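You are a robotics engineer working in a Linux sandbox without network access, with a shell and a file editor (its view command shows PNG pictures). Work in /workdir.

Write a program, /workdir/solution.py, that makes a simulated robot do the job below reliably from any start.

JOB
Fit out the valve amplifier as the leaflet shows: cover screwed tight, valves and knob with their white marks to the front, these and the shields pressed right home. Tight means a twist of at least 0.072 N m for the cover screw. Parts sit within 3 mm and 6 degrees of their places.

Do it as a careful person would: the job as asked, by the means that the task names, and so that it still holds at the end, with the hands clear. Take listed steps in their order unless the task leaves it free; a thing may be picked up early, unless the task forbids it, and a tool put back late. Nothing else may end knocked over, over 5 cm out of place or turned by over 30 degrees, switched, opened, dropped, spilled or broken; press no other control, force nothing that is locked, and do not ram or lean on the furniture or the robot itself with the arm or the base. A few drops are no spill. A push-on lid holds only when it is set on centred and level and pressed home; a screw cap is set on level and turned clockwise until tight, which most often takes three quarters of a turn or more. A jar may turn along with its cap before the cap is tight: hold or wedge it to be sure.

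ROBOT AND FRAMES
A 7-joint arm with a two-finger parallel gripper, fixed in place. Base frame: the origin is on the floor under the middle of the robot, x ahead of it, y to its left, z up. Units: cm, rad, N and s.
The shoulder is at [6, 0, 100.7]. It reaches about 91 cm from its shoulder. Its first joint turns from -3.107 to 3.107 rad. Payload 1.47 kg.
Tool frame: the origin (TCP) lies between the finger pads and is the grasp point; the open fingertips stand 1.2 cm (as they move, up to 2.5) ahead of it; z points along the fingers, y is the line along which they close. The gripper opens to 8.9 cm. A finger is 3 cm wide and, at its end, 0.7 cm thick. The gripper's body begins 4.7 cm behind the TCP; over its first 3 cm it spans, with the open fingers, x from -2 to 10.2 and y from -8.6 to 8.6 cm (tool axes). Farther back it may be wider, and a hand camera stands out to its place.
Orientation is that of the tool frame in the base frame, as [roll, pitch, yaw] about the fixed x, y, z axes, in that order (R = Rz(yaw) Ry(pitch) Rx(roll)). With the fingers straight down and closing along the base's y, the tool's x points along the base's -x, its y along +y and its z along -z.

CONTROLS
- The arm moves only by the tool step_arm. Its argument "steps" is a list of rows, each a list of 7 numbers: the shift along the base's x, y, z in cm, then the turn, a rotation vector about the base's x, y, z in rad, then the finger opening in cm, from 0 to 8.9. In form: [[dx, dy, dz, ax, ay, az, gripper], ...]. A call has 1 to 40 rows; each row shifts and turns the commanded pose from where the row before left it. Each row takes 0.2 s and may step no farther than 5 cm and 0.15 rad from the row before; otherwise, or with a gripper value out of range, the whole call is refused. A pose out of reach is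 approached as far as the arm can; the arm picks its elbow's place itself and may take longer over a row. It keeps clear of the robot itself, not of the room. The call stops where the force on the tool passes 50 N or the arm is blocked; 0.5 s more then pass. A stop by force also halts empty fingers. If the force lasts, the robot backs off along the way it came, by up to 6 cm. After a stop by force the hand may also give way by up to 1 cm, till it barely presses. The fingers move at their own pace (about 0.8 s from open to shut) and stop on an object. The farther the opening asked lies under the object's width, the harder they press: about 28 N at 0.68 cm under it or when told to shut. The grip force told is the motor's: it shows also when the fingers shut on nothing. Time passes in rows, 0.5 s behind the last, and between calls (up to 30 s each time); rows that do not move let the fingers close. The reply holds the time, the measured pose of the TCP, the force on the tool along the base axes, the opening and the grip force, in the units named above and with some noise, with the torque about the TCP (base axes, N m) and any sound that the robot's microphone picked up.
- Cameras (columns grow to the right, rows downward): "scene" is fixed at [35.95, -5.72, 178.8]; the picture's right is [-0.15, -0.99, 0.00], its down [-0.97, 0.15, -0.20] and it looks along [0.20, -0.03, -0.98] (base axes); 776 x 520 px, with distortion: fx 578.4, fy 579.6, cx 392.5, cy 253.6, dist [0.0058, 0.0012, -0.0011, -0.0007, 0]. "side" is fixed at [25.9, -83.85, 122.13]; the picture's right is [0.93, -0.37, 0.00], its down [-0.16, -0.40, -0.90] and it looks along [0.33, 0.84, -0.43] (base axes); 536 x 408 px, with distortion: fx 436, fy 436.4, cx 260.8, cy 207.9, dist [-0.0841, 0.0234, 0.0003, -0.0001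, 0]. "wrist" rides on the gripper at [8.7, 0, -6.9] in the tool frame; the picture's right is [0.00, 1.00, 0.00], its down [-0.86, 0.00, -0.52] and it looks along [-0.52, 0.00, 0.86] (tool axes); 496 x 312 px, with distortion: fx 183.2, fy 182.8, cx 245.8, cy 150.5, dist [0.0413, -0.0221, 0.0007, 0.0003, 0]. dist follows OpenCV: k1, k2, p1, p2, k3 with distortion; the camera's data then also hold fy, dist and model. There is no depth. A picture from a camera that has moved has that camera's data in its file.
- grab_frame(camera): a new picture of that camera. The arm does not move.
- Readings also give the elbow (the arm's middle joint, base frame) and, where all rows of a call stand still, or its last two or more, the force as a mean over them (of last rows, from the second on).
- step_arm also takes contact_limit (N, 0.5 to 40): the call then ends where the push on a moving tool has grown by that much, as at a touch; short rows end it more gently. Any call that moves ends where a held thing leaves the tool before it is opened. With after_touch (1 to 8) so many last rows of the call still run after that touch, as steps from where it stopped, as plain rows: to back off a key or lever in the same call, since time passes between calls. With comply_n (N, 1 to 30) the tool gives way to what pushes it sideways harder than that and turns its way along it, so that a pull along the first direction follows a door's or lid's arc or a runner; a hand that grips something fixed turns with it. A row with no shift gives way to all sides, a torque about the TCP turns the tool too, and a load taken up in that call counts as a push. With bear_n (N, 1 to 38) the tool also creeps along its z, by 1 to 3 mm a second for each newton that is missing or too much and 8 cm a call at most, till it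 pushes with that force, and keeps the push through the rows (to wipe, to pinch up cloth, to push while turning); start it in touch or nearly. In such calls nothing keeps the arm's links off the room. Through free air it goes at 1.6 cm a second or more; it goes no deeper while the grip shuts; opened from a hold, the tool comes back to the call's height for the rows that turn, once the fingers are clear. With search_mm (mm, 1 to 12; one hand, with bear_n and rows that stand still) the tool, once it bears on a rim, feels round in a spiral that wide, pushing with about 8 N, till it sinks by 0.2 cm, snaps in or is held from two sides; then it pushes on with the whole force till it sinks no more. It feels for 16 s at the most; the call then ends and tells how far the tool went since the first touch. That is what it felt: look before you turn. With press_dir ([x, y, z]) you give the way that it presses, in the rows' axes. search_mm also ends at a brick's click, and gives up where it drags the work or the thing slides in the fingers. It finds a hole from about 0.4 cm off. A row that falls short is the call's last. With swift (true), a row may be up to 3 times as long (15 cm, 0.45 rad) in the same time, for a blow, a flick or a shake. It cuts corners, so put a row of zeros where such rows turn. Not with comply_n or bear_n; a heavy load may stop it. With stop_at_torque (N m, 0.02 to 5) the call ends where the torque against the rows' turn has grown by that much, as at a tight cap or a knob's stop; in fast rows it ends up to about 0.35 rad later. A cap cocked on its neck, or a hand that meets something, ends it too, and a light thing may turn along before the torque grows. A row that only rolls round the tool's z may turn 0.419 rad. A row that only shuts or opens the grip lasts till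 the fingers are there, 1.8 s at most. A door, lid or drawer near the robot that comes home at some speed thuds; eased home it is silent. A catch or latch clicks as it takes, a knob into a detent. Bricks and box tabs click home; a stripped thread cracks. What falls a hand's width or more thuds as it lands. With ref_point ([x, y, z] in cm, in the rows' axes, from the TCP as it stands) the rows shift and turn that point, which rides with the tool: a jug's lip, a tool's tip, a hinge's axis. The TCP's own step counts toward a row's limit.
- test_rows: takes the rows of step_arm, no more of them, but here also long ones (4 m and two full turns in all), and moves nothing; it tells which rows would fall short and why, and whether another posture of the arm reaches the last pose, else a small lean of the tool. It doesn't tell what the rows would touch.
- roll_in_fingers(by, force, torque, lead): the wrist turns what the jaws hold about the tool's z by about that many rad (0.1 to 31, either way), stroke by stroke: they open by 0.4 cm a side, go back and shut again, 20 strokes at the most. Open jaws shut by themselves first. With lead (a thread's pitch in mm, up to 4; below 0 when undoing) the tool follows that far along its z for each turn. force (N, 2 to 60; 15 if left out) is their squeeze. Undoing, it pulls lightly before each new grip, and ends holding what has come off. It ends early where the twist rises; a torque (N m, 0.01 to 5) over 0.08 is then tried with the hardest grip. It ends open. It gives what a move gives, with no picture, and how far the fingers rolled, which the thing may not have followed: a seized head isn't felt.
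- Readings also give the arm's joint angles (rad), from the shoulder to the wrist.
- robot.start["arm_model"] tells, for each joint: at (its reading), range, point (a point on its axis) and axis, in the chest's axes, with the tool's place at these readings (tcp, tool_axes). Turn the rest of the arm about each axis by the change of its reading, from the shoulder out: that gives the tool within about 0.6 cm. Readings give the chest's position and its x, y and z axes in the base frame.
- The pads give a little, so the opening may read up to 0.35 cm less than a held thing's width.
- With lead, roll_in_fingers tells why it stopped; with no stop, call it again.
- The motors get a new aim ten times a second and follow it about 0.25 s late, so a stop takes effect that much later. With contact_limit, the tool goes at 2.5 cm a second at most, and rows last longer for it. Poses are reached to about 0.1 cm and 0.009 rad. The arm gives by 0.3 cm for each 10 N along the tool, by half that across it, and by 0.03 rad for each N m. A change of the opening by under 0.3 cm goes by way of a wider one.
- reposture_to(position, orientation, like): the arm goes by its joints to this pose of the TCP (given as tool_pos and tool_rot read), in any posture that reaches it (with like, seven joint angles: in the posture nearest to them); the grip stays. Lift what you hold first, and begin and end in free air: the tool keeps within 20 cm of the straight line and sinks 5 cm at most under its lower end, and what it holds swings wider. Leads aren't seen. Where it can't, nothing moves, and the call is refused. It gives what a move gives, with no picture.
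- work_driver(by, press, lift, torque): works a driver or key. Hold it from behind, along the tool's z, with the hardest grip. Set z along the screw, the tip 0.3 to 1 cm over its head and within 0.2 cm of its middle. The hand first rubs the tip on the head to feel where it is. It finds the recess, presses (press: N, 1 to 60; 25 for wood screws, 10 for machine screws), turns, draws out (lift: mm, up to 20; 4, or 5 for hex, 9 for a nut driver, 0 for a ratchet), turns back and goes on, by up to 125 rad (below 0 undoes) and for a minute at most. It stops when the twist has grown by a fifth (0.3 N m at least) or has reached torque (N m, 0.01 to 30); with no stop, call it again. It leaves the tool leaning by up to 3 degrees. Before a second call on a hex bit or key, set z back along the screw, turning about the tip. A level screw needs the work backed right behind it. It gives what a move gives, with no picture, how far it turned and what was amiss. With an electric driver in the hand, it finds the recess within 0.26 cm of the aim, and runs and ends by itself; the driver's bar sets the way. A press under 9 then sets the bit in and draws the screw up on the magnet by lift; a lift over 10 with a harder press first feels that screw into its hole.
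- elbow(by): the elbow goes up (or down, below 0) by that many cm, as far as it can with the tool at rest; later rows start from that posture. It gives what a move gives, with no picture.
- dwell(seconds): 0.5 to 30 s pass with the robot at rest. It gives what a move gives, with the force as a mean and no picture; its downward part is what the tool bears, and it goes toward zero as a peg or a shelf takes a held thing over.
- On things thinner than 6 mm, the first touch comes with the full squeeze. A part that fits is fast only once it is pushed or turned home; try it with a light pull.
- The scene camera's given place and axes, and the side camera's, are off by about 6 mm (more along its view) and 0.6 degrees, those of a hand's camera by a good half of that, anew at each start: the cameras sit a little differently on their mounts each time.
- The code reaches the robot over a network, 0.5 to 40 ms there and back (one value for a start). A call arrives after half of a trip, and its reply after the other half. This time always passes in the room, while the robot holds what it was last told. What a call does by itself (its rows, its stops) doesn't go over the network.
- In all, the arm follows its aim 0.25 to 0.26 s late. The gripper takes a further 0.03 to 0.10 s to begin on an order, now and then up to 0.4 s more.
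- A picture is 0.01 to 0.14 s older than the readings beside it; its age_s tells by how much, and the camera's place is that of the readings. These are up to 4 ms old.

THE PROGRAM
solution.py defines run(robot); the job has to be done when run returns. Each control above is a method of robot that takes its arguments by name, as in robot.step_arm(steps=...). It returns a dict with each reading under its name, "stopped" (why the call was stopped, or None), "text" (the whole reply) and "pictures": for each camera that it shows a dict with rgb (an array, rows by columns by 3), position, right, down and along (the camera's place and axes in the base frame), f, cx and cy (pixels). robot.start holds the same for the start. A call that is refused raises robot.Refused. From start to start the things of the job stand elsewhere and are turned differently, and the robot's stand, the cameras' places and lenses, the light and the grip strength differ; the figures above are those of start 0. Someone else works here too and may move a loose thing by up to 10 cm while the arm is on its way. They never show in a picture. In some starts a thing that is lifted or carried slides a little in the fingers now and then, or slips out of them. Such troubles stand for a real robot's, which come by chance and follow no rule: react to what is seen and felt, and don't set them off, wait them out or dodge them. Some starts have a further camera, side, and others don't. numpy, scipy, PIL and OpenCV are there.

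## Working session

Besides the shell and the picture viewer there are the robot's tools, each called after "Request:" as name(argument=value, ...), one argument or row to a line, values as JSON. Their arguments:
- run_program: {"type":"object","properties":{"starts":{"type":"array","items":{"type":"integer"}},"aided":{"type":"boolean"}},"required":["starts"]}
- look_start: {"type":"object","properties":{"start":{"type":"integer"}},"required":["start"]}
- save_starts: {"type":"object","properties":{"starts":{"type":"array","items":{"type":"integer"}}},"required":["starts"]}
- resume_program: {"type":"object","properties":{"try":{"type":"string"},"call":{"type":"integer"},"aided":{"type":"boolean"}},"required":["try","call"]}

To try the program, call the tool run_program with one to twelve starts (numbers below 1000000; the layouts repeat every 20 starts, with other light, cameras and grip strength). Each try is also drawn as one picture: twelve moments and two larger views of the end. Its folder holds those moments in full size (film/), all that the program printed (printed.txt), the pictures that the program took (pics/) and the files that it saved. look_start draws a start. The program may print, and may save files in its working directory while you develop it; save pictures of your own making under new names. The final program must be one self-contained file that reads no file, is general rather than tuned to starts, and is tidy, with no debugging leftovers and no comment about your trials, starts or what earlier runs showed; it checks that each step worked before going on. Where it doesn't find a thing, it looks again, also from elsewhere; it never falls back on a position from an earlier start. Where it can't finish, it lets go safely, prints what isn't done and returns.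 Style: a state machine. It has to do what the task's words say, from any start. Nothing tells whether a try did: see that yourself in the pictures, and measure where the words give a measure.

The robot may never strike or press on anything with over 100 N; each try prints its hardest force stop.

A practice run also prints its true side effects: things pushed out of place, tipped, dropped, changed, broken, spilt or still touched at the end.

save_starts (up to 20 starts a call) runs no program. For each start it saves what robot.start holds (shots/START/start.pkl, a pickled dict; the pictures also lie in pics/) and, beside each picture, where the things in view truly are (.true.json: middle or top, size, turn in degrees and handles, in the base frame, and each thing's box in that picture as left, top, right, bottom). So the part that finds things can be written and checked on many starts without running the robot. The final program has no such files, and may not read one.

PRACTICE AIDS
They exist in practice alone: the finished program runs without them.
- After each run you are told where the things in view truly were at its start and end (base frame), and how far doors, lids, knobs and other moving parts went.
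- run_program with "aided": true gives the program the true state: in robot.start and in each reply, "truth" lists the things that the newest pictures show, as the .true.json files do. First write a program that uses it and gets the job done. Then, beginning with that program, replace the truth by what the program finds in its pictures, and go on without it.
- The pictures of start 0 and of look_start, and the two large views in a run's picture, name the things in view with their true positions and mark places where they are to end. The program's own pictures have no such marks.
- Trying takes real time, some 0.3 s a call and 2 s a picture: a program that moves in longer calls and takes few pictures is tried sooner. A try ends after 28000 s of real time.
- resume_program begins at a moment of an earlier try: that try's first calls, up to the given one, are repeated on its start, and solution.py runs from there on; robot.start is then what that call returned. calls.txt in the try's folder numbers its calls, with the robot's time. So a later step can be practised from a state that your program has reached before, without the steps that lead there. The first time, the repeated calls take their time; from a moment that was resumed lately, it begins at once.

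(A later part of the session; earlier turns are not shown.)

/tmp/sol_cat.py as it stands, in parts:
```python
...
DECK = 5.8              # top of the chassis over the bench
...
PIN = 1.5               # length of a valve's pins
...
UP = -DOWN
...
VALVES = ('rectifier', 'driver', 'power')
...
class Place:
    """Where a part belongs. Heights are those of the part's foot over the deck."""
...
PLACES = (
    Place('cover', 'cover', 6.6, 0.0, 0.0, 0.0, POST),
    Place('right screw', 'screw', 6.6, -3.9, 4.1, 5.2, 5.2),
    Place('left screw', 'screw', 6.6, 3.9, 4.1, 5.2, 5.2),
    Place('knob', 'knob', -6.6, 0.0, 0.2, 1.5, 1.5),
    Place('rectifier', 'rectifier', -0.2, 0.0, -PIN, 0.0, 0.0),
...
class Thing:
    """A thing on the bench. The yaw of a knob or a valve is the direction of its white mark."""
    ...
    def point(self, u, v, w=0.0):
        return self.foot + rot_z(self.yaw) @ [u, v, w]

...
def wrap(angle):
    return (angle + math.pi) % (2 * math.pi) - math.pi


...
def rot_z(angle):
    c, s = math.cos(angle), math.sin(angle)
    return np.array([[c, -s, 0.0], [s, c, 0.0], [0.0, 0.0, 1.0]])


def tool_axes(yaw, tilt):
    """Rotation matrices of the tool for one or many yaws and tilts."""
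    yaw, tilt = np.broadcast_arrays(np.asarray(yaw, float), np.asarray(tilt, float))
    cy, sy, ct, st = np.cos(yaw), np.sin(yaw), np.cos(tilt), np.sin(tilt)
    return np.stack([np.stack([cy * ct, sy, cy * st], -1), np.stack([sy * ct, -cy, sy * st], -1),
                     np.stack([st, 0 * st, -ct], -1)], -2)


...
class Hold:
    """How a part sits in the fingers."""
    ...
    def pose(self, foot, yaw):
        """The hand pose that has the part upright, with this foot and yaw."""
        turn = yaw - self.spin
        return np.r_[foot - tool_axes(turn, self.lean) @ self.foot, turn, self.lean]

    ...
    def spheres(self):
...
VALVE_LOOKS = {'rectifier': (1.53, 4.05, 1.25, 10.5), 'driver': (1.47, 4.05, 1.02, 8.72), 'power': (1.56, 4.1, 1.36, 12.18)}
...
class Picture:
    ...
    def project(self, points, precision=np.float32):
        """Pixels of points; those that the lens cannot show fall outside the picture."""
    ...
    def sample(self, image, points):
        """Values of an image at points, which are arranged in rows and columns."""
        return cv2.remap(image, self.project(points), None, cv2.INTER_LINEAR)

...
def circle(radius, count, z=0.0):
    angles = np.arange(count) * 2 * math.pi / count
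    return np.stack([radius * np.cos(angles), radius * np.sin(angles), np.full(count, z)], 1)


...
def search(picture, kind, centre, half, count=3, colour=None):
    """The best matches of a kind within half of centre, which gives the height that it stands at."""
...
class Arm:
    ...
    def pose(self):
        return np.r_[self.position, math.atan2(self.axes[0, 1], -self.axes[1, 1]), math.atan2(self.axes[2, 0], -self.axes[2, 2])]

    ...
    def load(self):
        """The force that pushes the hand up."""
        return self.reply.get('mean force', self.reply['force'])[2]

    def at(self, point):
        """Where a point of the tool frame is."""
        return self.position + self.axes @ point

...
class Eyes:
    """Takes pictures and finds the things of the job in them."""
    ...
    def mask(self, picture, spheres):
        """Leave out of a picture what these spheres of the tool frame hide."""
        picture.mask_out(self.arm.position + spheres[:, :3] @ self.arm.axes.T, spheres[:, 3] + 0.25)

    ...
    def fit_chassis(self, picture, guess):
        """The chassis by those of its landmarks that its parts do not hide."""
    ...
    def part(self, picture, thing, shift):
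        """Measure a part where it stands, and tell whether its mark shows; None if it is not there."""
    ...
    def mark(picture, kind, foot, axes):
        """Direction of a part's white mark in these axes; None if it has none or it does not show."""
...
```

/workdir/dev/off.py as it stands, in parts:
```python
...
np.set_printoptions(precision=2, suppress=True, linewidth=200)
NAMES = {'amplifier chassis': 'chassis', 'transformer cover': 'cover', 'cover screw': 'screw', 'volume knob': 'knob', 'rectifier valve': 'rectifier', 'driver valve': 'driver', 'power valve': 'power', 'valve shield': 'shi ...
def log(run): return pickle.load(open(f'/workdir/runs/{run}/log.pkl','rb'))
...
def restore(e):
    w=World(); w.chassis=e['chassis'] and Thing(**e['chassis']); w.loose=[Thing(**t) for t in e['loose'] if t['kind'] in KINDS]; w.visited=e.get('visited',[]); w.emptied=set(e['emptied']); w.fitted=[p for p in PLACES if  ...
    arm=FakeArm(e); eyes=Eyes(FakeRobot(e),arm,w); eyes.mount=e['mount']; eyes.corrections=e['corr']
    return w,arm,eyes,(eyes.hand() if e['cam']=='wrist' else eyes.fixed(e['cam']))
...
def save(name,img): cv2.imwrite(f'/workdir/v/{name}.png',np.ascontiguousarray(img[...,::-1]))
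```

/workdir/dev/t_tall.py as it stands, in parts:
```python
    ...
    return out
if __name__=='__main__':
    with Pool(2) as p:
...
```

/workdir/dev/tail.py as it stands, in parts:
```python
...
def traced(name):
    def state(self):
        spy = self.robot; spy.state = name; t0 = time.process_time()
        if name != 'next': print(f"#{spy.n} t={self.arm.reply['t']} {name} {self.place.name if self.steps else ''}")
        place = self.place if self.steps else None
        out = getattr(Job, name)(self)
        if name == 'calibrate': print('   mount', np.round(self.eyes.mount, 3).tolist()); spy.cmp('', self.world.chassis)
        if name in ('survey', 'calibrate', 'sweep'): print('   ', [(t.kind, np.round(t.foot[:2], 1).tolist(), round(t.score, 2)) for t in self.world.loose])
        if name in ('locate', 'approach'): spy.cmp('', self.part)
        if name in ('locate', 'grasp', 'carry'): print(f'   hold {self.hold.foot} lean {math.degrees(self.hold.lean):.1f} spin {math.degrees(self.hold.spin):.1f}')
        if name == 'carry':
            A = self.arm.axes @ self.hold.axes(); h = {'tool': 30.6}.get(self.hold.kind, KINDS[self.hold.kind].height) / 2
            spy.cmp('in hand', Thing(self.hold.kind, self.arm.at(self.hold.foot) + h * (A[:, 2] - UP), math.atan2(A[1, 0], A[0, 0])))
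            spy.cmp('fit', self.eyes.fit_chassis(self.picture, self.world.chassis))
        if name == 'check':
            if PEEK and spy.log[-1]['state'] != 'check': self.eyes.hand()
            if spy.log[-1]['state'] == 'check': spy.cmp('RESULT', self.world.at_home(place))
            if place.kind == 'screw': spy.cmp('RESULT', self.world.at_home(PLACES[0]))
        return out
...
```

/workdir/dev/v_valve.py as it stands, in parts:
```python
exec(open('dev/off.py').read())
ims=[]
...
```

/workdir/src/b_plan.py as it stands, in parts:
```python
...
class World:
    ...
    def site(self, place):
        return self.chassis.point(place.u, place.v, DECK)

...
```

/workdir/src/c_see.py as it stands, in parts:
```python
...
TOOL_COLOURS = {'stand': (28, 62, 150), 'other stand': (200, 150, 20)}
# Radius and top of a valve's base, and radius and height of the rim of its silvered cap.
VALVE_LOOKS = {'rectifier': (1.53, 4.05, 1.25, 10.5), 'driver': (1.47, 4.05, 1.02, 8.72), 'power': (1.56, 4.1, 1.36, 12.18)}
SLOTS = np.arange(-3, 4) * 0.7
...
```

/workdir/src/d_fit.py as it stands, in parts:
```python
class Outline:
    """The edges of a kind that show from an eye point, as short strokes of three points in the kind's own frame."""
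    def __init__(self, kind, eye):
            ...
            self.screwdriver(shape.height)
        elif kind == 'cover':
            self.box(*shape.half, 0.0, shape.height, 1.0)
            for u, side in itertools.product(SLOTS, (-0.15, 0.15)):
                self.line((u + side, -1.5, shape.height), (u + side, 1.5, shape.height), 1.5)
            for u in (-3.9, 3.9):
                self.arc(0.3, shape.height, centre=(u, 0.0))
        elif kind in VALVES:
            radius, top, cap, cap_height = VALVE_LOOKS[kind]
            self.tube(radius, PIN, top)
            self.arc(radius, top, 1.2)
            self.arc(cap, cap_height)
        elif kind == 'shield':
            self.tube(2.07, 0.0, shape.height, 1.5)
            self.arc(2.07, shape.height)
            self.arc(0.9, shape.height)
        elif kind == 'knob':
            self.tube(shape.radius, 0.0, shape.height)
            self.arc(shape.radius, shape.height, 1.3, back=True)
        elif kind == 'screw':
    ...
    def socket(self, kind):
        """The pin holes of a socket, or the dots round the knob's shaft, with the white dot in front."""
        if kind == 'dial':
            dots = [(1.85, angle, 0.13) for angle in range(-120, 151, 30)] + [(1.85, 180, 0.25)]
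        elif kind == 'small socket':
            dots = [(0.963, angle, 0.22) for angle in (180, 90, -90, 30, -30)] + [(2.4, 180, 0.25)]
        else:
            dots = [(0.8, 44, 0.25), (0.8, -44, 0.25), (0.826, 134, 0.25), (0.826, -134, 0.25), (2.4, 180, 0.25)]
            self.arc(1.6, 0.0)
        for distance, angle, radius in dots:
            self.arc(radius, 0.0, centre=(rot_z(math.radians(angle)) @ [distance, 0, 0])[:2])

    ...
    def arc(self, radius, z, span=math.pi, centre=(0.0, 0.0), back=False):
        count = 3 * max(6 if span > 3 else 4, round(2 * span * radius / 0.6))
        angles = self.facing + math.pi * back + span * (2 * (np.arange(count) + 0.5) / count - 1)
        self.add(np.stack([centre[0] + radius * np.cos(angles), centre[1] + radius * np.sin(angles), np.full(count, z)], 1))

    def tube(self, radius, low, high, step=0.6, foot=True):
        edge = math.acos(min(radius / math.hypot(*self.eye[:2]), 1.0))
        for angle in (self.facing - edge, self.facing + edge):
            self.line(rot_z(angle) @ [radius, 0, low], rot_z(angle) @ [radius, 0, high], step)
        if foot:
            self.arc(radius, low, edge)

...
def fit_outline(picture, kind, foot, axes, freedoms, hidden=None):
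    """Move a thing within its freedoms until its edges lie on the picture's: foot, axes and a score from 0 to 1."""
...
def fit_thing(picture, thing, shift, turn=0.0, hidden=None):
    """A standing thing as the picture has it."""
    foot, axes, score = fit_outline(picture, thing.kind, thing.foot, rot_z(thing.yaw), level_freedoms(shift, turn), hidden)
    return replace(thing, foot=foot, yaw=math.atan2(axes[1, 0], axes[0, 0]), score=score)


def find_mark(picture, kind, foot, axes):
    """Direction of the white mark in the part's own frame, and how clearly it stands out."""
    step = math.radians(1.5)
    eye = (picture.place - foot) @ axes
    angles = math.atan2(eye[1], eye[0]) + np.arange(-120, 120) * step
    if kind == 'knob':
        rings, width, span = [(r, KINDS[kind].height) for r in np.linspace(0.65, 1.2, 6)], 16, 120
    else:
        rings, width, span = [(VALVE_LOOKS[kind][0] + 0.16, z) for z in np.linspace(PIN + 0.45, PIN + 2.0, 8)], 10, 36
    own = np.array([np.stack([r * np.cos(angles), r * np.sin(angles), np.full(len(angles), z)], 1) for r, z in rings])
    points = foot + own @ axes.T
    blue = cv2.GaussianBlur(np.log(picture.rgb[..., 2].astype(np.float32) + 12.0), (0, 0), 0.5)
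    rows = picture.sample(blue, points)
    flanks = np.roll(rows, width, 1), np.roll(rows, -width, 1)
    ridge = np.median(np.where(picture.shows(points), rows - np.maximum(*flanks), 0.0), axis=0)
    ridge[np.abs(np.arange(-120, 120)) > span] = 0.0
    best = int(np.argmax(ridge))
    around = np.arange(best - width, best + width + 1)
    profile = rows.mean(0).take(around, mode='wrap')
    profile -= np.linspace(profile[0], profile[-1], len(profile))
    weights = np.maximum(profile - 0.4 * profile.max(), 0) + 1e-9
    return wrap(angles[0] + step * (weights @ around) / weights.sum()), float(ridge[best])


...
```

```bash
cd /workdir; cat > dev/t_cone.py <<'EOF'
exec(open('dev/off.py').read())
import re
PINS={'driver':[(0.963,a) for a in (180,90,-90,30,-30)],'rectifier':[(0.8,44),(0.8,-44),(0.826,134),(0.826,-134)]}; PINS['power']=PINS['rectifier']
out=[]
for f in sorted(glob.glob('runs/034_*/trace.txt')):
    run=f.split('/')[1]; cur=None
    for l in open(f):
        if ' probe ' in l: cur=dict(run=run,n=int(l.split()[0][1:]),kind=[k for k in VALVES if k in l][0],rows=[],pics=[]); out.append(cur)
        elif l.startswith('   FACE'): cur['face']=float(l.split()[1])
        elif l.startswith('   PIC'): cur['pics'].append(int(l.split()[1]))
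        elif l.startswith('   PK') and 'face' not in l:
            w=l.split(); F=[float(v) for v in re.search(r'F \[(.*?)\]',l).group(1).split()]
            cur['rows'].append([float(v) for v in w[w.index('at')+1:w.index('at')+4]]+[float(w[w.index('depth')+1])]+F[:2])
def model(c,p,k,e0,comp):
    A=np.array(c['rows']); r=np.array([(d*math.cos(math.radians(a)),d*math.sin(math.radians(a))) for d,a in PINS[c['kind']]])
    d=A[:,:2]+comp*A[:,4:6]-p[:2]; th=np.radians(A[:,2]-p[2]*20)
    e=np.linalg.norm(d[:,None]+th[:,None,None]*np.c_[-r[:,1],r[:,0]][None],axis=2).max(1)
    return np.clip(np.maximum(k*(e0-e),0)**1.5,0,0.42)-A[:,3]
for kind in VALVES:
    C=[c for c in out if c['kind']==kind]
    def res(x): return np.concatenate([model(c,x[3+3*i:6+3*i],*x[:3]) for i,c in enumerate(C)])
    x0=np.r_[2.0,0.28,0.01,np.ravel([np.average(np.array(c['rows'])[:,:3],0,np.maximum(np.array(c['rows'])[:,3],0)**3)/[1,1,20] for c in C])]
    R=least_squares(res,x0,loss='soft_l1',f_scale=0.04); print(kind,R.x[:3].round(3),'rms',np.sqrt(np.mean(R.fun**2)).round(3))
    for i,c in enumerate(C):
        c['centre']=R.x[3+3*i:6+3*i]*[1,1,20]; print('  ',c['run'],c['n'],c['centre'],'face',c['face'],'rms',np.sqrt(np.mean(model(c,R.x[3+3*i:6+3*i],*R.x[:3])**2)).round(3))
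pickle.dump(out,open('dev/cone.pkl','wb'))
EOF
python3 dev/t_cone.py
```

```text
rectifier [ 2.05  0.24 -0.01] rms 0.044
   034_start0 23 [ 0.13 -0.01  1.8 ] face 0.052 rms 0.029
   034_start1 19 [0.07 0.01 0.49] face 0.142 rms 0.051
   034_start2 22 [ 0.18 -0.09  4.19] face 0.285 rms 0.055
   034_start4 21 [ 0.1  -0.01  0.84] face 0.145 rms 0.05
   034_start5 19 [0.18 0.01 1.05] face 0.112 rms 0.042
   034_start6 22 [ 0.14 -0.02  1.14] face 0.152 rms 0.039
   034_start7 23 [0.06 0.03 0.76] face 0.096 rms 0.04
   034_start9 24 [ 0.05 -0.01  2.17] face 0.141 rms 0.042
driver [ 2.07  0.22 -0.  ] rms 0.034
   034_start0 300 [0.05 0.1  0.51] face 0.06 rms 0.027
   034_start1 269 [-0.   -0.04 -1.99] face 0.09 rms 0.022
   034_start2 271 [ 0.04 -0.01 -0.67] face 0.234 rms 0.034
   034_start2 540 [ 0.05 -0.03 -0.7 ] face 0.104 rms 0.028
   034_start4 246 [-0.06  0.05 -2.27] face -0.066 rms 0.046
   034_start5 245 [-0.01  0.07 -2.2 ] face 0.085 rms 0.048
   034_start6 278 [0.04 0.05 1.19] face 0.116 rms 0.034
   034_start7 253 [-0.01  0.02  0.88] face -0.012 rms 0.027
   034_start9 326 [-0.01 -0.    0.45] face 0.03 rms 0.032
power [ 2.    0.25 -0.  ] rms 0.045
   034_start0 554 [-0.09  0.    1.26] face 0.009 rms 0.042
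   034_start1 555 [-0.08 -0.03  1.  ] face 0.034 rms 0.047
   034_start2 793 [-0.23 -0.04  2.  ] face -0.114 rms 0.047
   034_start4 514 [ 0.04 -0.04  1.9 ] face -0.159 rms 0.064
   034_start5 487 [-0.12  0.07  2.09] face -0.009 rms 0.051
   034_start6 529 [-0.11  0.01  0.4 ] face -0.092 rms 0.034
   034_start7 501 [-0.08 -0.02  4.21] face 0.018 rms 0.035
   034_start9 593 [-0.08 -0.02  0.55] face 0.074 rms 0.031
```

```bash
cd /workdir; cat > dev/t_vh.py <<'EOF'
exec(open('dev/off.py').read())
C=pickle.load(open('dev/cone.pkl','rb')); cases=[]
for c in C:
    L=log(c['run'])['log']; by={e['n']:e for e in L}
    carry=[e for e in L if e['state']=='carry' and c['n']-8<e['n']<=c['n']]; e1=by[c['pics'][0]]
    place=[p for p in PLACES if p.name==e1['step'][1]][0]; h=Hold(**e1['hold']); ch=Thing(**e1['chassis'])
    R=rot_z(e1['yaw']-h.spin); true=h.pose(ch.point(place.u,place.v,DECK)+R@np.r_[c['centre'][:2],c['face']],e1['yaw']+math.radians(c['centre'][2]))
    cases.append(dict(c=c,e=carry[-1],e1=e1,grasp=Hold(**carry[0]['hold']),place=place,h=h,true=true,R=R,later=[by[n] for n in c['pics']]))
pickle.dump([{k:(vars(v) if k in('grasp','place','h') else v) for k,v in c.items()} for c in cases],open('dev/vh.pkl','wb'))
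EOF
python3 dev/t_vh.py; cat > dev/t_vh2.py <<'EOF'
exec(open('dev/off.py').read())
cases=[dict(c,grasp=Hold(**c['grasp']),h=Hold(**c['h']),place=Place(**c['place'])) for c in pickle.load(open('dev/vh.pkl','rb'))]
def error(c,hold,site,yaw):
    p=hold.pose(site,yaw); f=lambda q:q[:3]+tool_axes(*q[3:])@c['h'].foot
    return np.r_[c['R'].T@(f(p)-f(c['true'])),math.degrees(wrap(p[3]-c['true'][3]))]
def report(tag,E):
    E=np.array(E); s=f'{tag:28s}'
    for k in VALVES:
        m=np.array([c['place'].kind==k for c in cases]); s+=f' {k[:3]} {E[m].mean(0)}'
    print(s,' rms',np.sqrt((E**2).mean(0)).round(3).tolist(),'max',np.abs(E).max(0))
def sockets(P,w,eyes,place,hold):
    eyes.mask(P,hold.spheres()); ch=eyes.fit_chassis(P,w.chassis)
    so=fit_thing(P,Thing('small socket' if place.kind=='driver' else 'socket',ch.point(place.u,place.v,DECK+0.04),ch.yaw),0.2)
    return ch,so
def valve(P,arm,hold,axial,lateral,tilt=0.1):
    foot, axes, across = arm.at(hold.foot), arm.axes @ hold.axes(), arm.axes[:, 1]
    along = np.cross(across, axes[:, 2]); fr=[np.r_[0.4*along,0,0,0]]
    if tilt: fr+=[tilt*np.r_[np.cross(across, foot - arm.position), across]]
    if axial: fr+=[np.r_[axial*axes[:,2],0,0,0]]
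    if lateral: fr+=[np.r_[lateral*across,0,0,0]]
    foot,axes,score=fit_outline(P,hold.kind,foot,axes,np.array(fr)); turn=Eyes.mark(P,hold.kind,foot,axes) or 0.0
    up=arm.axes.T@axes[:,2]
    return Hold(hold.kind,arm.axes.T@(foot-arm.position),math.atan2(up[0],-up[2]),hold.spin+turn)
if __name__=='__main__' and len(sys.argv)==1:
  E={}
  for c in cases:
    w,a,eyes,P=restore(c['e']); pl=c['place']; g=c['grasp']
    H={'grasp':g,'old':c['h'],'fixz':valve(P,a,g,0,0),'fixz lat':valve(P,a,g,0,0.2),'fixz lat notilt':valve(P,a,g,0,0.2,0)}
    ch,so=sockets(P,w,eyes,pl,c['h'])
    for k,h in H.items():
        E.setdefault(k,[]).append(error(c,h,w.site(pl),w.chassis.yaw+math.pi))
        E.setdefault(k+' +chassis',[]).append(error(c,h,ch.point(pl.u,pl.v,DECK),ch.yaw+math.pi))
        E.setdefault(k+' +socket',[]).append(error(c,h,so.foot-UP*0.04,ch.yaw+math.pi))
  for k,v in E.items(): report(k,v)
  for c,e,g in zip(cases,E['fixz lat +socket'],E['grasp']): print(c['c']['run'],c['place'].kind,round(math.degrees(c['h'].spin)),e,g)
EOF
python3 dev/t_vh2.py
```

```text
grasp                        rec [-0.04  0.02 -0.05  0.82] dri [ 0.08 -0.02 -0.01  0.87] pow [-0.    0.01 -0.01 -1.84]  rms [0.085, 0.042, 0.084, 2.116] max [0.17 0.1  0.38 4.96]
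grasp +chassis               rec [-0.04  0.02 -0.05  0.83] dri [ 0.09  0.02 -0.01  0.87] pow [-0.04 -0.   -0.01 -1.83]  rms [0.098, 0.038, 0.084, 2.11] max [0.21 0.09 0.38 4.93]
grasp +socket                rec [-0.05  0.02 -0.05  0.83] dri [ 0.1   0.01 -0.01  0.87] pow [-0.04  0.02 -0.01 -1.83]  rms [0.098, 0.035, 0.084, 2.11] max [0.21 0.06 0.38 4.93]
old                          rec [-0.11  0.01 -0.14 -1.55] dri [-0.01 -0.02 -0.07  0.53] pow [ 0.09  0.01  0.03 -1.68]  rms [0.098, 0.041, 0.118, 1.786] max [0.23 0.1  0.28 4.21]
old +chassis                 rec [-0.12  0.01 -0.14 -1.54] dri [ 0.01  0.02 -0.07  0.53] pow [ 0.06 -0.01  0.03 -1.66]  rms [0.092, 0.037, 0.118, 1.778] max [0.2  0.09 0.28 4.21]
old +socket                  rec [-0.12  0.02 -0.14 -1.54] dri [ 0.01  0.01 -0.07  0.53] pow [ 0.06  0.02  0.03 -1.66]  rms [0.094, 0.033, 0.118, 1.778] max [0.22 0.06 0.28 4.21]
fixz                         rec [-0.09  0.01 -0.05 -1.23] dri [ 0.01 -0.02 -0.01  0.42] pow [ 0.1   0.01 -0.01 -1.75]  rms [0.105, 0.041, 0.086, 1.656] max [0.35 0.1  0.39 4.14]
fixz +chassis                rec [-0.09  0.01 -0.05 -1.22] dri [ 0.03  0.02 -0.01  0.42] pow [ 0.06 -0.01 -0.01 -1.73]  rms [0.098, 0.037, 0.086, 1.648] max [0.35 0.09 0.39 4.14]
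fixz +socket                 rec [-0.1   0.02 -0.05 -1.22] dri [ 0.03  0.01 -0.01  0.42] pow [ 0.06  0.02 -0.01 -1.73]  rms [0.099, 0.034, 0.086, 1.648] max [0.35 0.06 0.39 4.14]
fixz lat                     rec [-0.11  0.01 -0.05 -1.11] dri [ 0.01 -0.03 -0.01  0.87] pow [ 0.08 -0.01 -0.01 -1.04]  rms [0.111, 0.057, 0.085, 2.224] max [0.4  0.14 0.38 5.46]
fixz lat +chassis            rec [-0.11  0.01 -0.05 -1.09] dri [ 0.03  0.01 -0.01  0.87] pow [ 0.04 -0.03 -0.01 -1.02]  rms [0.106, 0.053, 0.085, 2.221] max [0.4  0.15 0.38 5.46]
fixz lat +socket             rec [-0.12  0.02 -0.05 -1.09] dri [ 0.03 -0.   -0.01  0.87] pow [ 0.04  0.   -0.01 -1.02]  rms [0.108, 0.046, 0.085, 2.221] max [0.4  0.09 0.38 5.46]
fixz lat notilt              rec [-0.03  0.01 -0.05 -0.65] dri [ 0.07 -0.04 -0.01  0.87] pow [ 0.06 -0.01 -0.01 -1.12]  rms [0.126, 0.055, 0.084, 2.248] max [0.45 0.13 0.38 5.46]
fixz lat notilt +chassis     rec [-0.04  0.01 -0.05 -0.64] dri [ 0.09  0.   -0.01  0.87] pow [ 0.02 -0.02 -0.01 -1.1 ]  rms [0.129, 0.055, 0.084, 2.247] max [0.45 0.16 0.38 5.49]
fixz lat notilt +socket      rec [-0.05  0.02 -0.05 -0.64] dri [ 0.09 -0.   -0.01  0.87] pow [ 0.02  0.   -0.01 -1.1 ]  rms [0.128, 0.049, 0.084, 2.247] max [0.45 0.11 0.38 5.49]
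034_start0 rectifier -23 [-0.13  0.05  0.02 -3.39] [0.07 0.03 0.02 4.96]
034_start0 driver 30 [ 0.   -0.05  0.01 -0.1 ] [ 0.08 -0.1   0.01 -0.92]
034_start0 power -20 [ 0.06  0.02 -0.03 -1.11] [ 0.03 -0.   -0.03 -1.39]
034_start1 rectifier -41 [ 0.05 -0.09 -0.01  5.1 ] [-0.04 -0.01 -0.01 -1.19]
034_start1 driver 21 [ 0.02  0.02 -0.02  2.03] [ 0.06  0.04 -0.02  3.24]
034_start1 power -21 [ 0.11  0.03  0.01 -1.29] [ 0.02  0.03  0.01 -1.52]
034_start2 rectifier -37 [-0.13  0.08 -0.01 -5.46] [-0.07  0.09 -0.01 -0.81]
034_start2 driver 21 [ 0.04  0.03 -0.01  0.49] [ 0.08  0.02 -0.01  2.08]
034_start2 driver 22 [-0.03  0.03 -0.15  1.83] [ 0.11  0.03 -0.15  1.33]
034_start2 power -30 [ 0.09  0.01 -0.02 -0.78] [ 0.16  0.04 -0.02 -2.13]
034_start4 rectifier -28 [-0.09  0.   -0.04  0.54] [-0.09  0.01 -0.04  1.31]
034_start4 driver 29 [0.09 0.   0.01 1.3 ] [ 0.13 -0.05  0.01  1.48]
034_start4 power -20 [-0.1   0.05  0.02 -2.12] [-0.17  0.04  0.02 -1.86]
034_start5 rectifier -27 [-0.4   0.09 -0.38 -3.56] [-0.07  0.   -0.38  2.27]
034_start5 driver 21 [ 0.06 -0.07  0.03  3.4 ] [ 0.09 -0.07  0.03  3.27]
034_start5 power -20 [ 0.02 -0.09 -0.02 -0.05] [-0.05 -0.07 -0.02 -2.58]
034_start6 rectifier -29 [-0.14  0.01 -0.02 -0.09] [-0.17  0.02 -0.02 -0.4 ]
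034_start6 driver -10 [ 0.   -0.01  0.02 -0.78] [ 0.02 -0.05  0.02 -0.78]
034_start6 power -10 [ 0.06  0.02 -0.03 -0.11] [ 0.01 -0.01 -0.03 -0.52]
034_start7 rectifier -30 [-0.03  0.04  0.01 -0.9 ] [ 0.08 -0.03  0.01 -0.79]
034_start7 driver -20 [ 0.04  0.02 -0.01 -1.5 ] [ 0.06 -0.02 -0.01 -1.19]
034_start7 power -21 [ 0.04  0.03 -0.   -2.84] [-0.03  0.02 -0.   -4.91]
034_start9 rectifier -27 [-0.07 -0.02  0.04 -0.99] [0.02 0.01 0.04 1.23]
034_start9 driver 30 [ 0.06  0.02 -0.01  1.16] [ 0.06  0.   -0.01 -0.64]
034_start9 power -9 [ 0.04 -0.03 -0.01  0.12] [ 0.03  0.02 -0.01  0.16]
```

```bash
cd /workdir; cat > dev/t_vh3.py <<'EOF'
import sys; sys.argv=['x','y']
exec(open('dev/t_vh2.py').read())
def truehold(c):
    w=restore(c['e'])[0]; A=tool_axes(*c['true'][3:]); g=c['grasp']
    return Hold(g.kind,A.T@(w.site(c['place'])-c['true'][:3]),g.lean,wrap(w.chassis.yaw+math.pi-c['true'][3]))
if __name__=='__main__':
  ims=[]
  for c in [cases[i] for i in (0,3,6,18,1,4,14,17,2,5,15,21)]:
    w,a,eyes,P=restore(c['e']); h=truehold(c); foot=a.at(h.foot); A=a.axes@h.axes(); mid=foot+A[:,2]*2.8
    S=7; H=26; cen=P.project(mid); im=cv2.resize(cv2.getRectSubPix(P.rgb,(2*H,2*H),tuple(map(float,cen))),None,fx=S,fy=S,interpolation=cv2.INTER_CUBIC); im=(255*(im/255.)**0.7).astype(np.uint8)
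    pts=np.array(Outline(h.kind,(P.place-foot)@A).strokes).reshape(-1,3); pts=np.r_[pts[pts[:,2]<5][::2],[(VALVE_LOOKS[h.kind][0]+0.16,0,z) for z in (1.5,2.2,2.9,3.6)]]
    for p in P.project(foot+pts@A.T): cv2.circle(im,tuple(np.round(((p-cen)+H)*S-0.5).astype(int)),1,(0,255,255),-1)
    cv2.putText(im,f"{c['c']['run'][4:]} s{math.degrees(h.spin):.0f}",(3,12),0,0.4,(255,255,0),1); ims.append(im)
  save('valve',np.vstack([np.hstack(ims[i:i+4]) for i in range(0,len(ims),4)]))
EOF
python3 dev/t_vh3.py
```

```text
(no output)
```

View /workdir/v/valve.png

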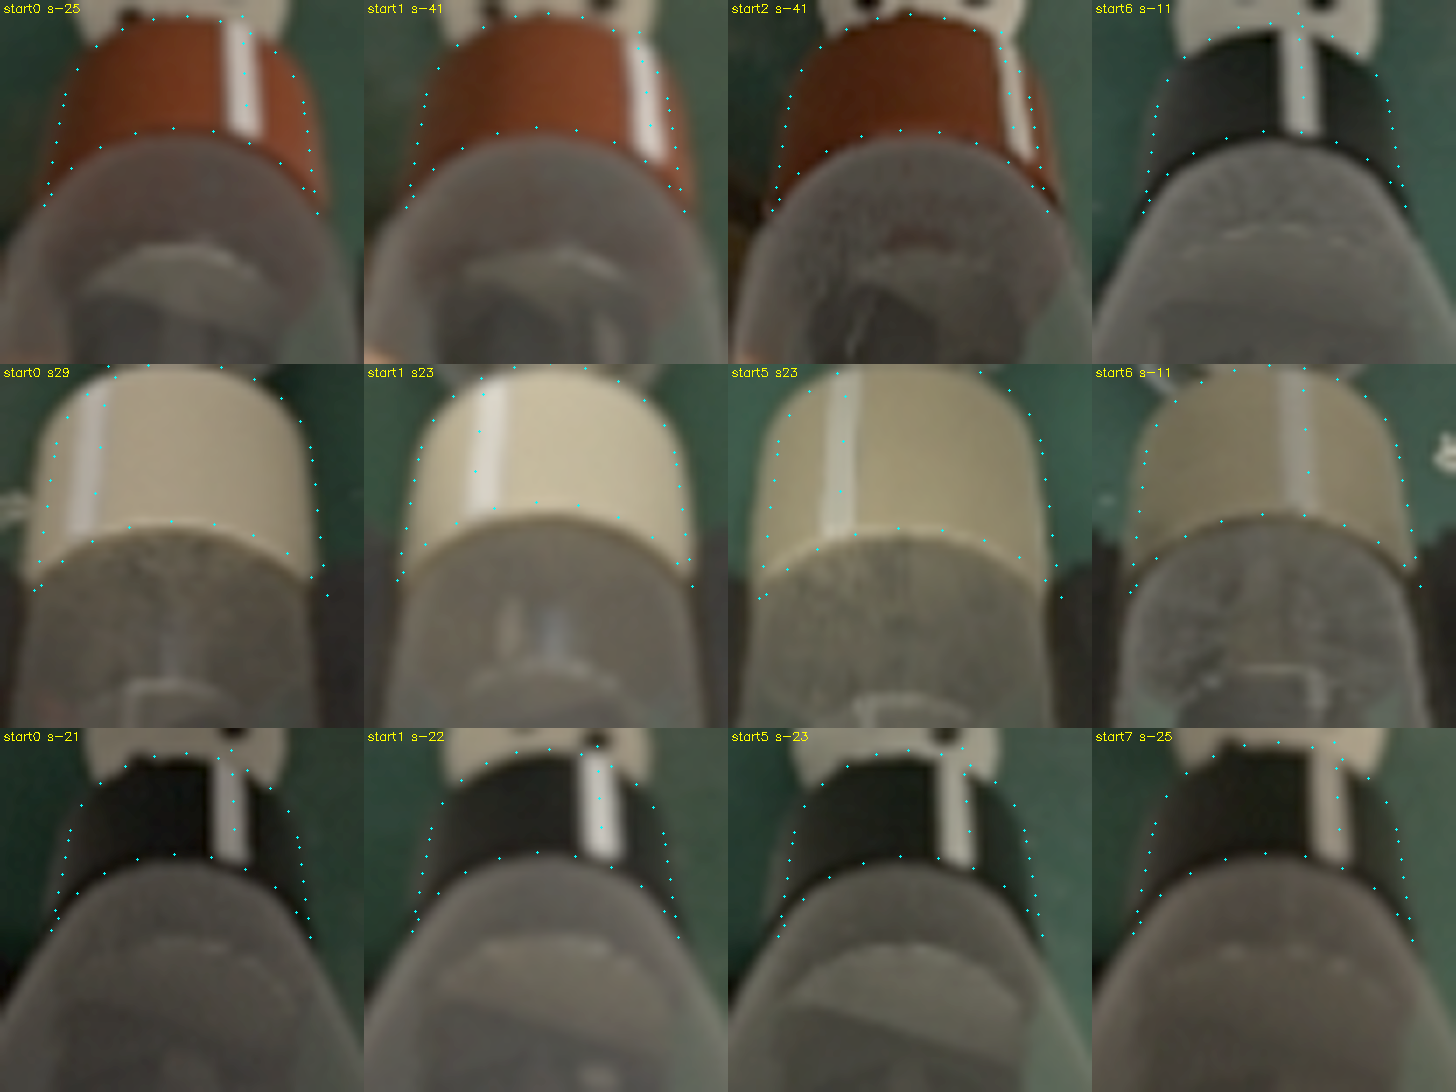

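```bash
cd /workdir; cat > dev/t_vh4.py <<'EOF'
import sys; sys.argv=['x','y']; __name__='m'
exec(open('dev/t_vh3.py').read())
def profile(P,foot,A,pts):   # pts: (offsets, samples, 3) own frame
    return P.sample(P.rgb.astype(np.float32),foot+pts@A.T)
def edge(prof,ticks):
    g=np.linalg.norm(np.gradient(cv2.GaussianBlur(prof.mean(1)[:,None],(1,0),sigmaX=0,sigmaY=3)[:,0],axis=0),axis=1)
    w=np.maximum(g-0.7*g.max(),0); return w@ticks/w.sum()
for kind in VALVES:
  rows=[]
  for c in cases:
    if c['place'].kind!=kind: continue
    w,a,eyes,P=restore(c['e']); h=truehold(c); foot=a.at(h.foot); A=a.axes@h.axes(); eye=(P.place-foot)@A; f=math.atan2(eye[1],eye[0])
    rs=np.arange(1.3,1.9,0.01); ed=math.acos(1.6/math.hypot(*eye[:2])); out=[]
    for s in (-1,1): out.append(edge(profile(P,foot,A,np.array([[(r*math.cos(f+s*ed),r*math.sin(f+s*ed),z) for z in np.linspace(2.0,3.6,9)] for r in rs])),rs))
    angs=[f+x for x in np.linspace(-0.55,0.55,23) if abs(f+x)>0.25]
    out.append(edge(profile(P,foot,A,np.array([[(r*math.cos(t),r*math.sin(t),1.5) for t in angs] for r in rs])),rs))
    for s in (-1,1): out.append(edge(profile(P,foot,A,np.array([[(r*math.cos(f+s*t),r*math.sin(f+s*t),1.5) for t in np.linspace(0.9,1.25,8)] for r in rs])),rs))
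    rs2=rs-0.1; out.append(edge(profile(P,foot,A,np.array([[(r*math.cos(t),r*math.sin(t),4.05) for t in angs] for r in rs2])),rs2))
    ys=np.arange(-0.45,0.45,0.01); R=VALVE_LOOKS[kind][0]+0.16
    pr=profile(P,foot,A,np.array([[(R,y,z) for z in np.linspace(1.9,3.4,9)] for y in ys]))[...,2].mean(1); pr-=np.linspace(pr[0],pr[-1],len(pr)); wt=np.maximum(pr-0.4*pr.max(),0)
    out+=[wt@ys/wt.sum(),f]; rows.append(out); print(kind,c['c']['run'][4:],'sides %.2f %.2f low %.2f  lowsides %.2f %.2f up %.2f stripe %+.3f facing %.2f'%tuple(out), 'mid %+.3f'%((out[1]-out[0])/2))
  print(np.mean(rows,0),np.std(rows,0))
EOF
python3 dev/t_vh4.py
```

```text
rectifier start0 sides 1.67 1.68 low 1.57  lowsides 1.63 1.60 up 1.45 stripe +0.039 facing 0.40 mid +0.006
rectifier start1 sides 1.40 1.66 low 1.52  lowsides 1.52 1.56 up 1.44 stripe +0.014 facing 0.70 mid +0.129
rectifier start2 sides 1.46 1.63 low 1.57  lowsides 1.54 1.57 up 1.47 stripe -0.079 facing 0.71 mid +0.085
rectifier start4 sides 1.69 1.61 low 1.63  lowsides 1.36 1.61 up 1.54 stripe -0.009 facing 0.50 mid -0.038
rectifier start5 sides 1.66 1.73 low 1.68  lowsides 1.65 1.66 up 1.59 stripe +0.013 facing 0.48 mid +0.034
rectifier start6 sides 1.67 1.71 low 1.67  lowsides 1.36 1.65 up 1.58 stripe -0.024 facing 0.55 mid +0.019
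rectifier start7 sides 1.61 1.71 low 1.51  lowsides 1.52 1.61 up 1.45 stripe +0.049 facing 0.51 mid +0.047
rectifier start9 sides 1.61 1.70 low 1.53  lowsides 1.57 1.62 up 1.43 stripe +0.053 facing 0.44 mid +0.046
[1.6  1.68 1.59 1.52 1.61 1.49 0.01 0.54] [0.1  0.04 0.06 0.1  0.03 0.06 0.04 0.11]
driver start0 sides 1.39 1.61 low 1.43  lowsides 1.39 1.58 up 1.38 stripe +0.127 facing -0.53 mid +0.109
driver start1 sides 1.53 1.46 low 1.42  lowsides 1.50 1.44 up 1.37 stripe -0.093 facing -0.43 mid -0.032
driver start2 sides 1.49 1.53 low 1.82  lowsides 1.47 1.51 up 1.44 stripe -0.025 facing -0.38 mid +0.019
driver start2 sides 1.51 1.51 low 1.42  lowsides 1.48 1.49 up 1.45 stripe -0.049 facing -0.39 mid -0.003
driver start4 sides 1.47 1.53 low 1.40  lowsides 1.43 1.49 up 1.34 stripe -0.025 facing -0.54 mid +0.032
driver start5 sides 1.39 1.61 low 1.41  lowsides 1.38 1.57 up 1.37 stripe +0.018 facing -0.40 mid +0.107
driver start6 sides 1.46 1.60 low 1.48  lowsides 1.43 1.56 up 1.48 stripe +0.081 facing 0.22 mid +0.070
driver start7 sides 1.63 1.55 low 1.39  lowsides 1.46 1.50 up 1.31 stripe +0.048 facing 0.34 mid -0.040
driver start9 sides 1.47 1.53 low 1.40  lowsides 1.44 1.50 up 1.37 stripe -0.006 facing -0.57 mid +0.030
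[ 1.48  1.55  1.46  1.44  1.52  1.39  0.01 -0.3 ] [0.07 0.05 0.13 0.04 0.04 0.05 0.06 0.32]
power start0 sides 1.49 1.72 low 1.55  lowsides 1.52 1.50 up 1.43 stripe +0.057 facing 0.34 mid +0.116
power start1 sides 1.42 1.48 low 1.53  lowsides 1.59 1.49 up 1.48 stripe +0.005 facing 0.35 mid +0.030
power start2 sides 1.50 1.50 low 1.45  lowsides 1.35 1.58 up 1.33 stripe +0.045 facing 0.56 mid -0.003
power start4 sides 1.42 1.41 low 1.64  lowsides 1.62 1.52 up 1.62 stripe +0.011 facing 0.38 mid -0.008
power start5 sides 1.50 1.79 low 1.52  lowsides 1.50 1.57 up 1.44 stripe +0.147 facing 0.40 mid +0.142
power start6 sides 1.55 1.48 low 1.49  lowsides 1.52 1.53 up 1.39 stripe +0.036 facing 0.21 mid -0.032
power start7 sides 1.58 1.57 low 1.54  lowsides 1.55 1.51 up 1.47 stripe +0.111 facing 0.40 mid -0.006
power start9 sides 1.50 1.51 low 1.55  lowsides 1.58 1.59 up 1.46 stripe -0.004 facing 0.11 mid +0.004
[1.5  1.56 1.53 1.53 1.54 1.45 0.05 0.34] [0.05 0.12 0.05 0.08 0.03 0.08 0.05 0.13]
```

```bash
cd /workdir; python3 - <<'EOF'
p='src/c_see.py'; s=open(p).read()
s=s.replace("""# Radius and top of a valve's base, and radius and height of the rim of its silvered cap.
VALVE_LOOKS = {'rectifier': (1.53, 4.05, 1.25, 10.5), 'driver': (1.47, 4.05, 1.02, 8.72), 'power': (1.56, 4.1, 1.36, 12.18)}""",
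"""# Radii of a valve's base at its side, foot and neck, and radius and height of the rim of its silvered cap.
VALVE_LOOKS = {'rectifier': (1.66, 1.58, 1.48, 1.25, 10.5), 'driver': (1.51, 1.44, 1.39, 1.02, 8.72),
               'power': (1.64, 1.55, 1.45, 1.36, 12.18)}""")
open(p,'w').write(s)
p='src/d_fit.py'; s=open(p).read()
s=s.replace("""            radius, top, cap, cap_height = VALVE_LOOKS[kind]
            self.tube(radius, PIN, top)
            self.arc(radius, top, 1.2)
""","""            side, foot, neck, cap, cap_height = VALVE_LOOKS[kind]
            self.tube(side, PIN + 0.3, PIN + 2.4, foot=False)
            self.arc(foot, PIN, 1.25)
            self.arc(neck, PIN + 2.55, 0.9)
""")
s=s.replace("(VALVE_LOOKS[kind][0] + 0.16, z)","(VALVE_LOOKS[kind][0] + 0.01, z)")
open(p,'w').write(s)
EOF
cat > dev/t_vh5.py <<'EOF'
import sys; sys.argv=['x','y']; __name__='m'
exec(open('dev/t_vh3.py').read())
E={}
for c in cases:
    w,a,eyes,P=restore(c['e']); pl=c['place']; g=c['grasp']
    L=log(c['c']['run'])['log']; ea=[e for e in L if e['state']=='approach' and e['n']<c['e']['n']][-1]; eg=[e for e in L if e['n']>ea['n']][0]
    w2,a2,eyes2,P2=restore(ea); old=Thing(**eg['part']); new,_=eyes2.part(P2,Thing(**ea['part']),0.6); el=[e for e in L if e['state']=='locate' and e['n']<ea['n']][-1]
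    w3,a3,eyes3,P3=restore(el); loc,_=eyes3.part(P3,Thing(**ea['part']),0.35)
    def regrasp(t):
        A=tool_axes(old.yaw-g.spin,g.lean); return replace(g,foot=g.foot+A.T@(t.foot-old.foot)*[1,0,1],spin=g.spin+wrap(t.yaw-old.yaw))
    H={'grasp':g,'regrasp':regrasp(new),'locate':regrasp(loc),'free':valve(P,a,g,0.8,0),'free lat':valve(P,a,g,0.8,0.2),'fixz':valve(P,a,g,0,0),'fixz lat':valve(P,a,g,0,0.2),'fixz lat notilt':valve(P,a,g,0,0.2,0)}
    ch,so=sockets(P,w,eyes,pl,c['h'])
    for k,h in H.items():
        E.setdefault(k,[]).append(error(c,h,w.site(pl),w.chassis.yaw+math.pi))
for k,v in E.items(): report(k,v)
for i,c in enumerate(cases): print(c['c']['run'][4:],c['place'].kind[:3],*(E[k][i] for k in ('regrasp','free','free lat','fixz lat')))
EOF
python3 dev/t_vh5.py
```

```text
Traceback (most recent call last):
  File "/workdir/dev/t_vh5.py", line 11, in <module>
    H={'grasp':g,'regrasp':regrasp(new),'locate':regrasp(loc),'free':valve(P,a,g,0.8,0),'free lat':valve(P,a,g,0.8,0.2),'fixz':valve(P,a,g,0,0),'fixz lat':valve(P,a,g,0,0.2),'fixz lat notilt':valve(P,a,g,0,0.2,0)}
                                                                                                   ~~~~~^^^^^^^^^^^^^^^
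  File "<string>", line 21, in valve
  File "/tmp/sol_cat.py", line 920, in fit_outline
    slope_x, slope_y = (cv2.remap(image, trials, None, cv2.INTER_LINEAR).reshape(len(grid), -1, 3, 3).mean(2)
    ^^^^^^^^^^^^^^^^
  File "/tmp/sol_cat.py", line 920, in <genexpr>
    slope_x, slope_y = (cv2.remap(image, trials, None, cv2.INTER_LINEAR).reshape(len(grid), -1, 3, 3).mean(2)
                        ~~~~~~~~~^^^^^^^^^^^^^^^^^^^^^^^^^^^^^^^^^^^^^^^
cv2.error: OpenCV(4.12.0) /io/opencv/modules/imgproc/src/imgwarp.cpp:1713: error: (-215:Assertion failed) dst.cols < SHRT_MAX && dst.rows < SHRT_MAX && src.cols < SHRT_MAX && src.rows < SHRT_MAX in function 'remap'
```

```bash
cd /workdir; python3 - <<'EOF'
p='dev/t_vh2.py'; s=open(p).read()
s=s.replace("""    if lateral: fr+=[np.r_[lateral*across,0,0,0]]
    foot,axes,score=fit_outline(P,hold.kind,foot,axes,np.array(fr)); turn""","""    foot,axes,score=fit_outline(P,hold.kind,foot,axes,np.array(fr))
    if lateral: foot,axes,score=fit_outline(P,hold.kind,foot,axes,np.array([np.r_[lateral*across,0,0,0],np.r_[0.15*along,0,0,0]]))
    turn""")
open(p,'w').write(s)
EOF
python3 dev/t_vh5.py
```

```text
grasp                        rec [-0.04  0.02 -0.05  0.82] dri [ 0.08 -0.02 -0.01  0.87] pow [-0.    0.01 -0.01 -1.84]  rms [0.085, 0.042, 0.084, 2.116] max [0.17 0.1  0.38 4.96]
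regrasp                      rec [ 0.02  0.02 -0.05  3.11] dri [ 0.05 -0.02 -0.01  0.08] pow [ 0.02  0.01 -0.01 -0.33]  rms [0.067, 0.044, 0.084, 2.383] max [0.16 0.11 0.38 5.17]
locate                       rec [-0.05  0.02 -0.05  0.98] dri [ 0.01 -0.02 -0.01 10.82] pow [ 0.03  0.01 -0.01 -0.6 ]  rms [0.086, 0.041, 0.084, 19.307] max [ 0.2   0.1   0.38 95.7 ]
free                         rec [-0.02  0.01 -0.11 -0.69] dri [-0.06 -0.02 -0.05 -0.99] pow [ 0.01  0.01  0.02 -0.83]  rms [0.073, 0.041, 0.103, 1.43] max [0.15 0.09 0.23 3.27]
free lat                     rec [-0.02  0.   -0.11 -0.15] dri [-0.07 -0.03 -0.05 -0.42] pow [ 0.01 -0.01  0.02 -0.11]  rms [0.074, 0.05, 0.103, 1.239] max [0.15 0.13 0.23 3.13]
fixz                         rec [-0.02  0.01 -0.05 -0.49] dri [-0.06 -0.02 -0.01 -1.07] pow [ 0.01  0.01 -0.01 -0.86]  rms [0.079, 0.041, 0.085, 1.486] max [0.22 0.1  0.39 3.71]
fixz lat                     rec [-0.02  0.02 -0.05 -1.03] dri [-0.06 -0.03 -0.01 -0.64] pow [ 0.02 -0.02 -0.01  0.07]  rms [0.09, 0.053, 0.086, 1.359] max [0.3  0.14 0.39 2.9 ]
fixz lat notilt              rec [-0.01  0.02 -0.05 -0.71] dri [ 0.02 -0.04 -0.01 -0.46] pow [ 0.02 -0.01 -0.01 -0.11]  rms [0.112, 0.054, 0.084, 1.373] max [0.39 0.14 0.38 3.47]
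start0 rec [0.09 0.03 0.02 5.04] [ 0.01  0.01  0.02 -1.27] [ 0.01  0.02  0.02 -1.55] [ 0.01  0.02  0.02 -1.55]
start0 dri [ 0.05 -0.1   0.01 -2.59] [-0.11 -0.09 -0.07 -3.27] [-0.11 -0.11 -0.07 -2.65] [-0.08 -0.11  0.01 -2.9 ]
start0 pow [ 0.04 -0.   -0.03  0.54] [ 0.   -0.   -0.02 -0.44] [ 0.01 -0.03 -0.02  0.51] [ 0.01 -0.02 -0.03  0.26]
start1 rec [ 0.1   0.   -0.01  4.57] [ 0.06 -0.01 -0.13  0.8 ] [ 0.06 -0.02 -0.13  1.73] [ 0.07  0.04 -0.01 -1.33]
start1 dri [ 0.05  0.04 -0.02  0.7 ] [-0.08  0.04 -0.12  0.27] [-0.08  0.04 -0.12  0.27] [-0.04  0.04 -0.02 -0.1 ]
start1 pow [-0.01  0.03  0.01 -1.41] [ 0.04  0.03 -0.05  0.05] [ 0.04  0.03 -0.05  0.05] [0.06 0.02 0.01 0.43]
start2 rec [-0.01  0.11 -0.01  4.33] [-0.02  0.09 -0.23 -2.3 ] [-0.03  0.06 -0.23 -0.66] [ 0.02  0.09 -0.01 -1.17]
start2 dri [ 0.03  0.01 -0.01  1.94] [ 0.03  0.01  0.13 -1.78] [ 0.03 -0.03  0.13  0.04] [-0.06  0.01 -0.01 -1.5 ]
start2 dri [ 0.07  0.02 -0.15 -0.8 ] [-0.11  0.03 -0.16 -1.21] [-0.11  0.01 -0.16 -0.33] [-0.12  0.01 -0.15 -0.34]
start2 pow [ 0.16  0.04 -0.02  0.1 ] [ 0.15  0.04  0.08 -0.5 ] [ 0.15  0.04  0.08 -0.5 ] [ 0.12  0.02 -0.02 -0.12]
start4 rec [ 0.06  0.03 -0.04  5.17] [-0.02  0.01 -0.12  0.  ] [-0.02  0.   -0.12  0.34] [ 0.03  0.01 -0.04  0.57]
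start4 dri [ 0.09 -0.05  0.01  0.4 ] [-0.02 -0.04  0.02 -0.21] [-0.03 -0.02  0.02 -1.16] [-0.03 -0.01  0.01 -1.31]
start4 pow [-0.1   0.04  0.02  0.71] [-0.14  0.04  0.13 -1.14] [-0.13  0.02  0.13 -0.43] [-0.15  0.04  0.02 -1.27]
start5 rec [-0.06  0.   -0.38  2.96] [-0.1  -0.   -0.1  -0.33] [-0.11 -0.03 -0.1   0.82] [-0.3   0.03 -0.39 -2.63]
start5 dri [ 0.07 -0.07  0.03  3.03] [-0.05 -0.07  0.01  0.23] [-0.06 -0.11  0.01  1.8 ] [-0.05 -0.11  0.03  1.59]
start5 pow [ 0.01 -0.07 -0.02  0.19] [ 0.02 -0.07 -0.   -1.12] [ 0.02 -0.13 -0.    1.25] [ 0.03 -0.14 -0.02  1.38]
start6 rec [-0.1   0.02 -0.02  1.32] [-0.12  0.02 -0.16 -0.59] [-0.12  0.03 -0.16 -0.95] [-0.12  0.03 -0.02 -0.6 ]
start6 dri [-0.01 -0.05  0.02 -0.01] [-0.15 -0.06 -0.16 -0.47] [-0.15 -0.07 -0.16  0.12] [-0.09 -0.08  0.02  0.81]
start6 pow [ 0.02 -0.01 -0.03  0.2 ] [ 0.03 -0.01  0.06  0.02] [ 0.03 -0.02  0.06  0.48] [ 0.06 -0.02 -0.03  0.67]
start7 rec [ 0.08 -0.02  0.01 -0.45] [ 0.03 -0.02 -0.07 -0.11] [ 0.03 -0.03 -0.07  0.15] [ 0.05 -0.03  0.01  0.47]
start7 dri [ 0.04 -0.02 -0.01 -0.09] [-0.03 -0.02 -0.03  0.73] [-0.04 -0.01 -0.03  0.25] [-0.03 -0.01 -0.01  0.26]
start7 pow [ 0.01  0.02 -0.   -2.91] [ 0.    0.02 -0.03 -3.25] [ 0.    0.02 -0.03 -3.13] [-0.01 -0.02 -0.   -1.68]
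start9 rec [0.04 0.01 0.04 1.92] [ 0.01  0.01 -0.13 -1.7 ] [ 0.   -0.01 -0.13 -1.09] [ 0.06  0.02  0.04 -2.  ]
start9 dri [ 0.05  0.   -0.01 -1.84] [-0.04  0.01 -0.07 -3.23] [-0.04 -0.02 -0.07 -2.15] [-0.01 -0.02 -0.01 -2.3 ]
start9 pow [ 0.04  0.02 -0.01 -0.05] [ 0.    0.02  0.   -0.22] [ 0.   -0.01  0.    0.93] [ 0.01 -0.01 -0.01  0.85]
```

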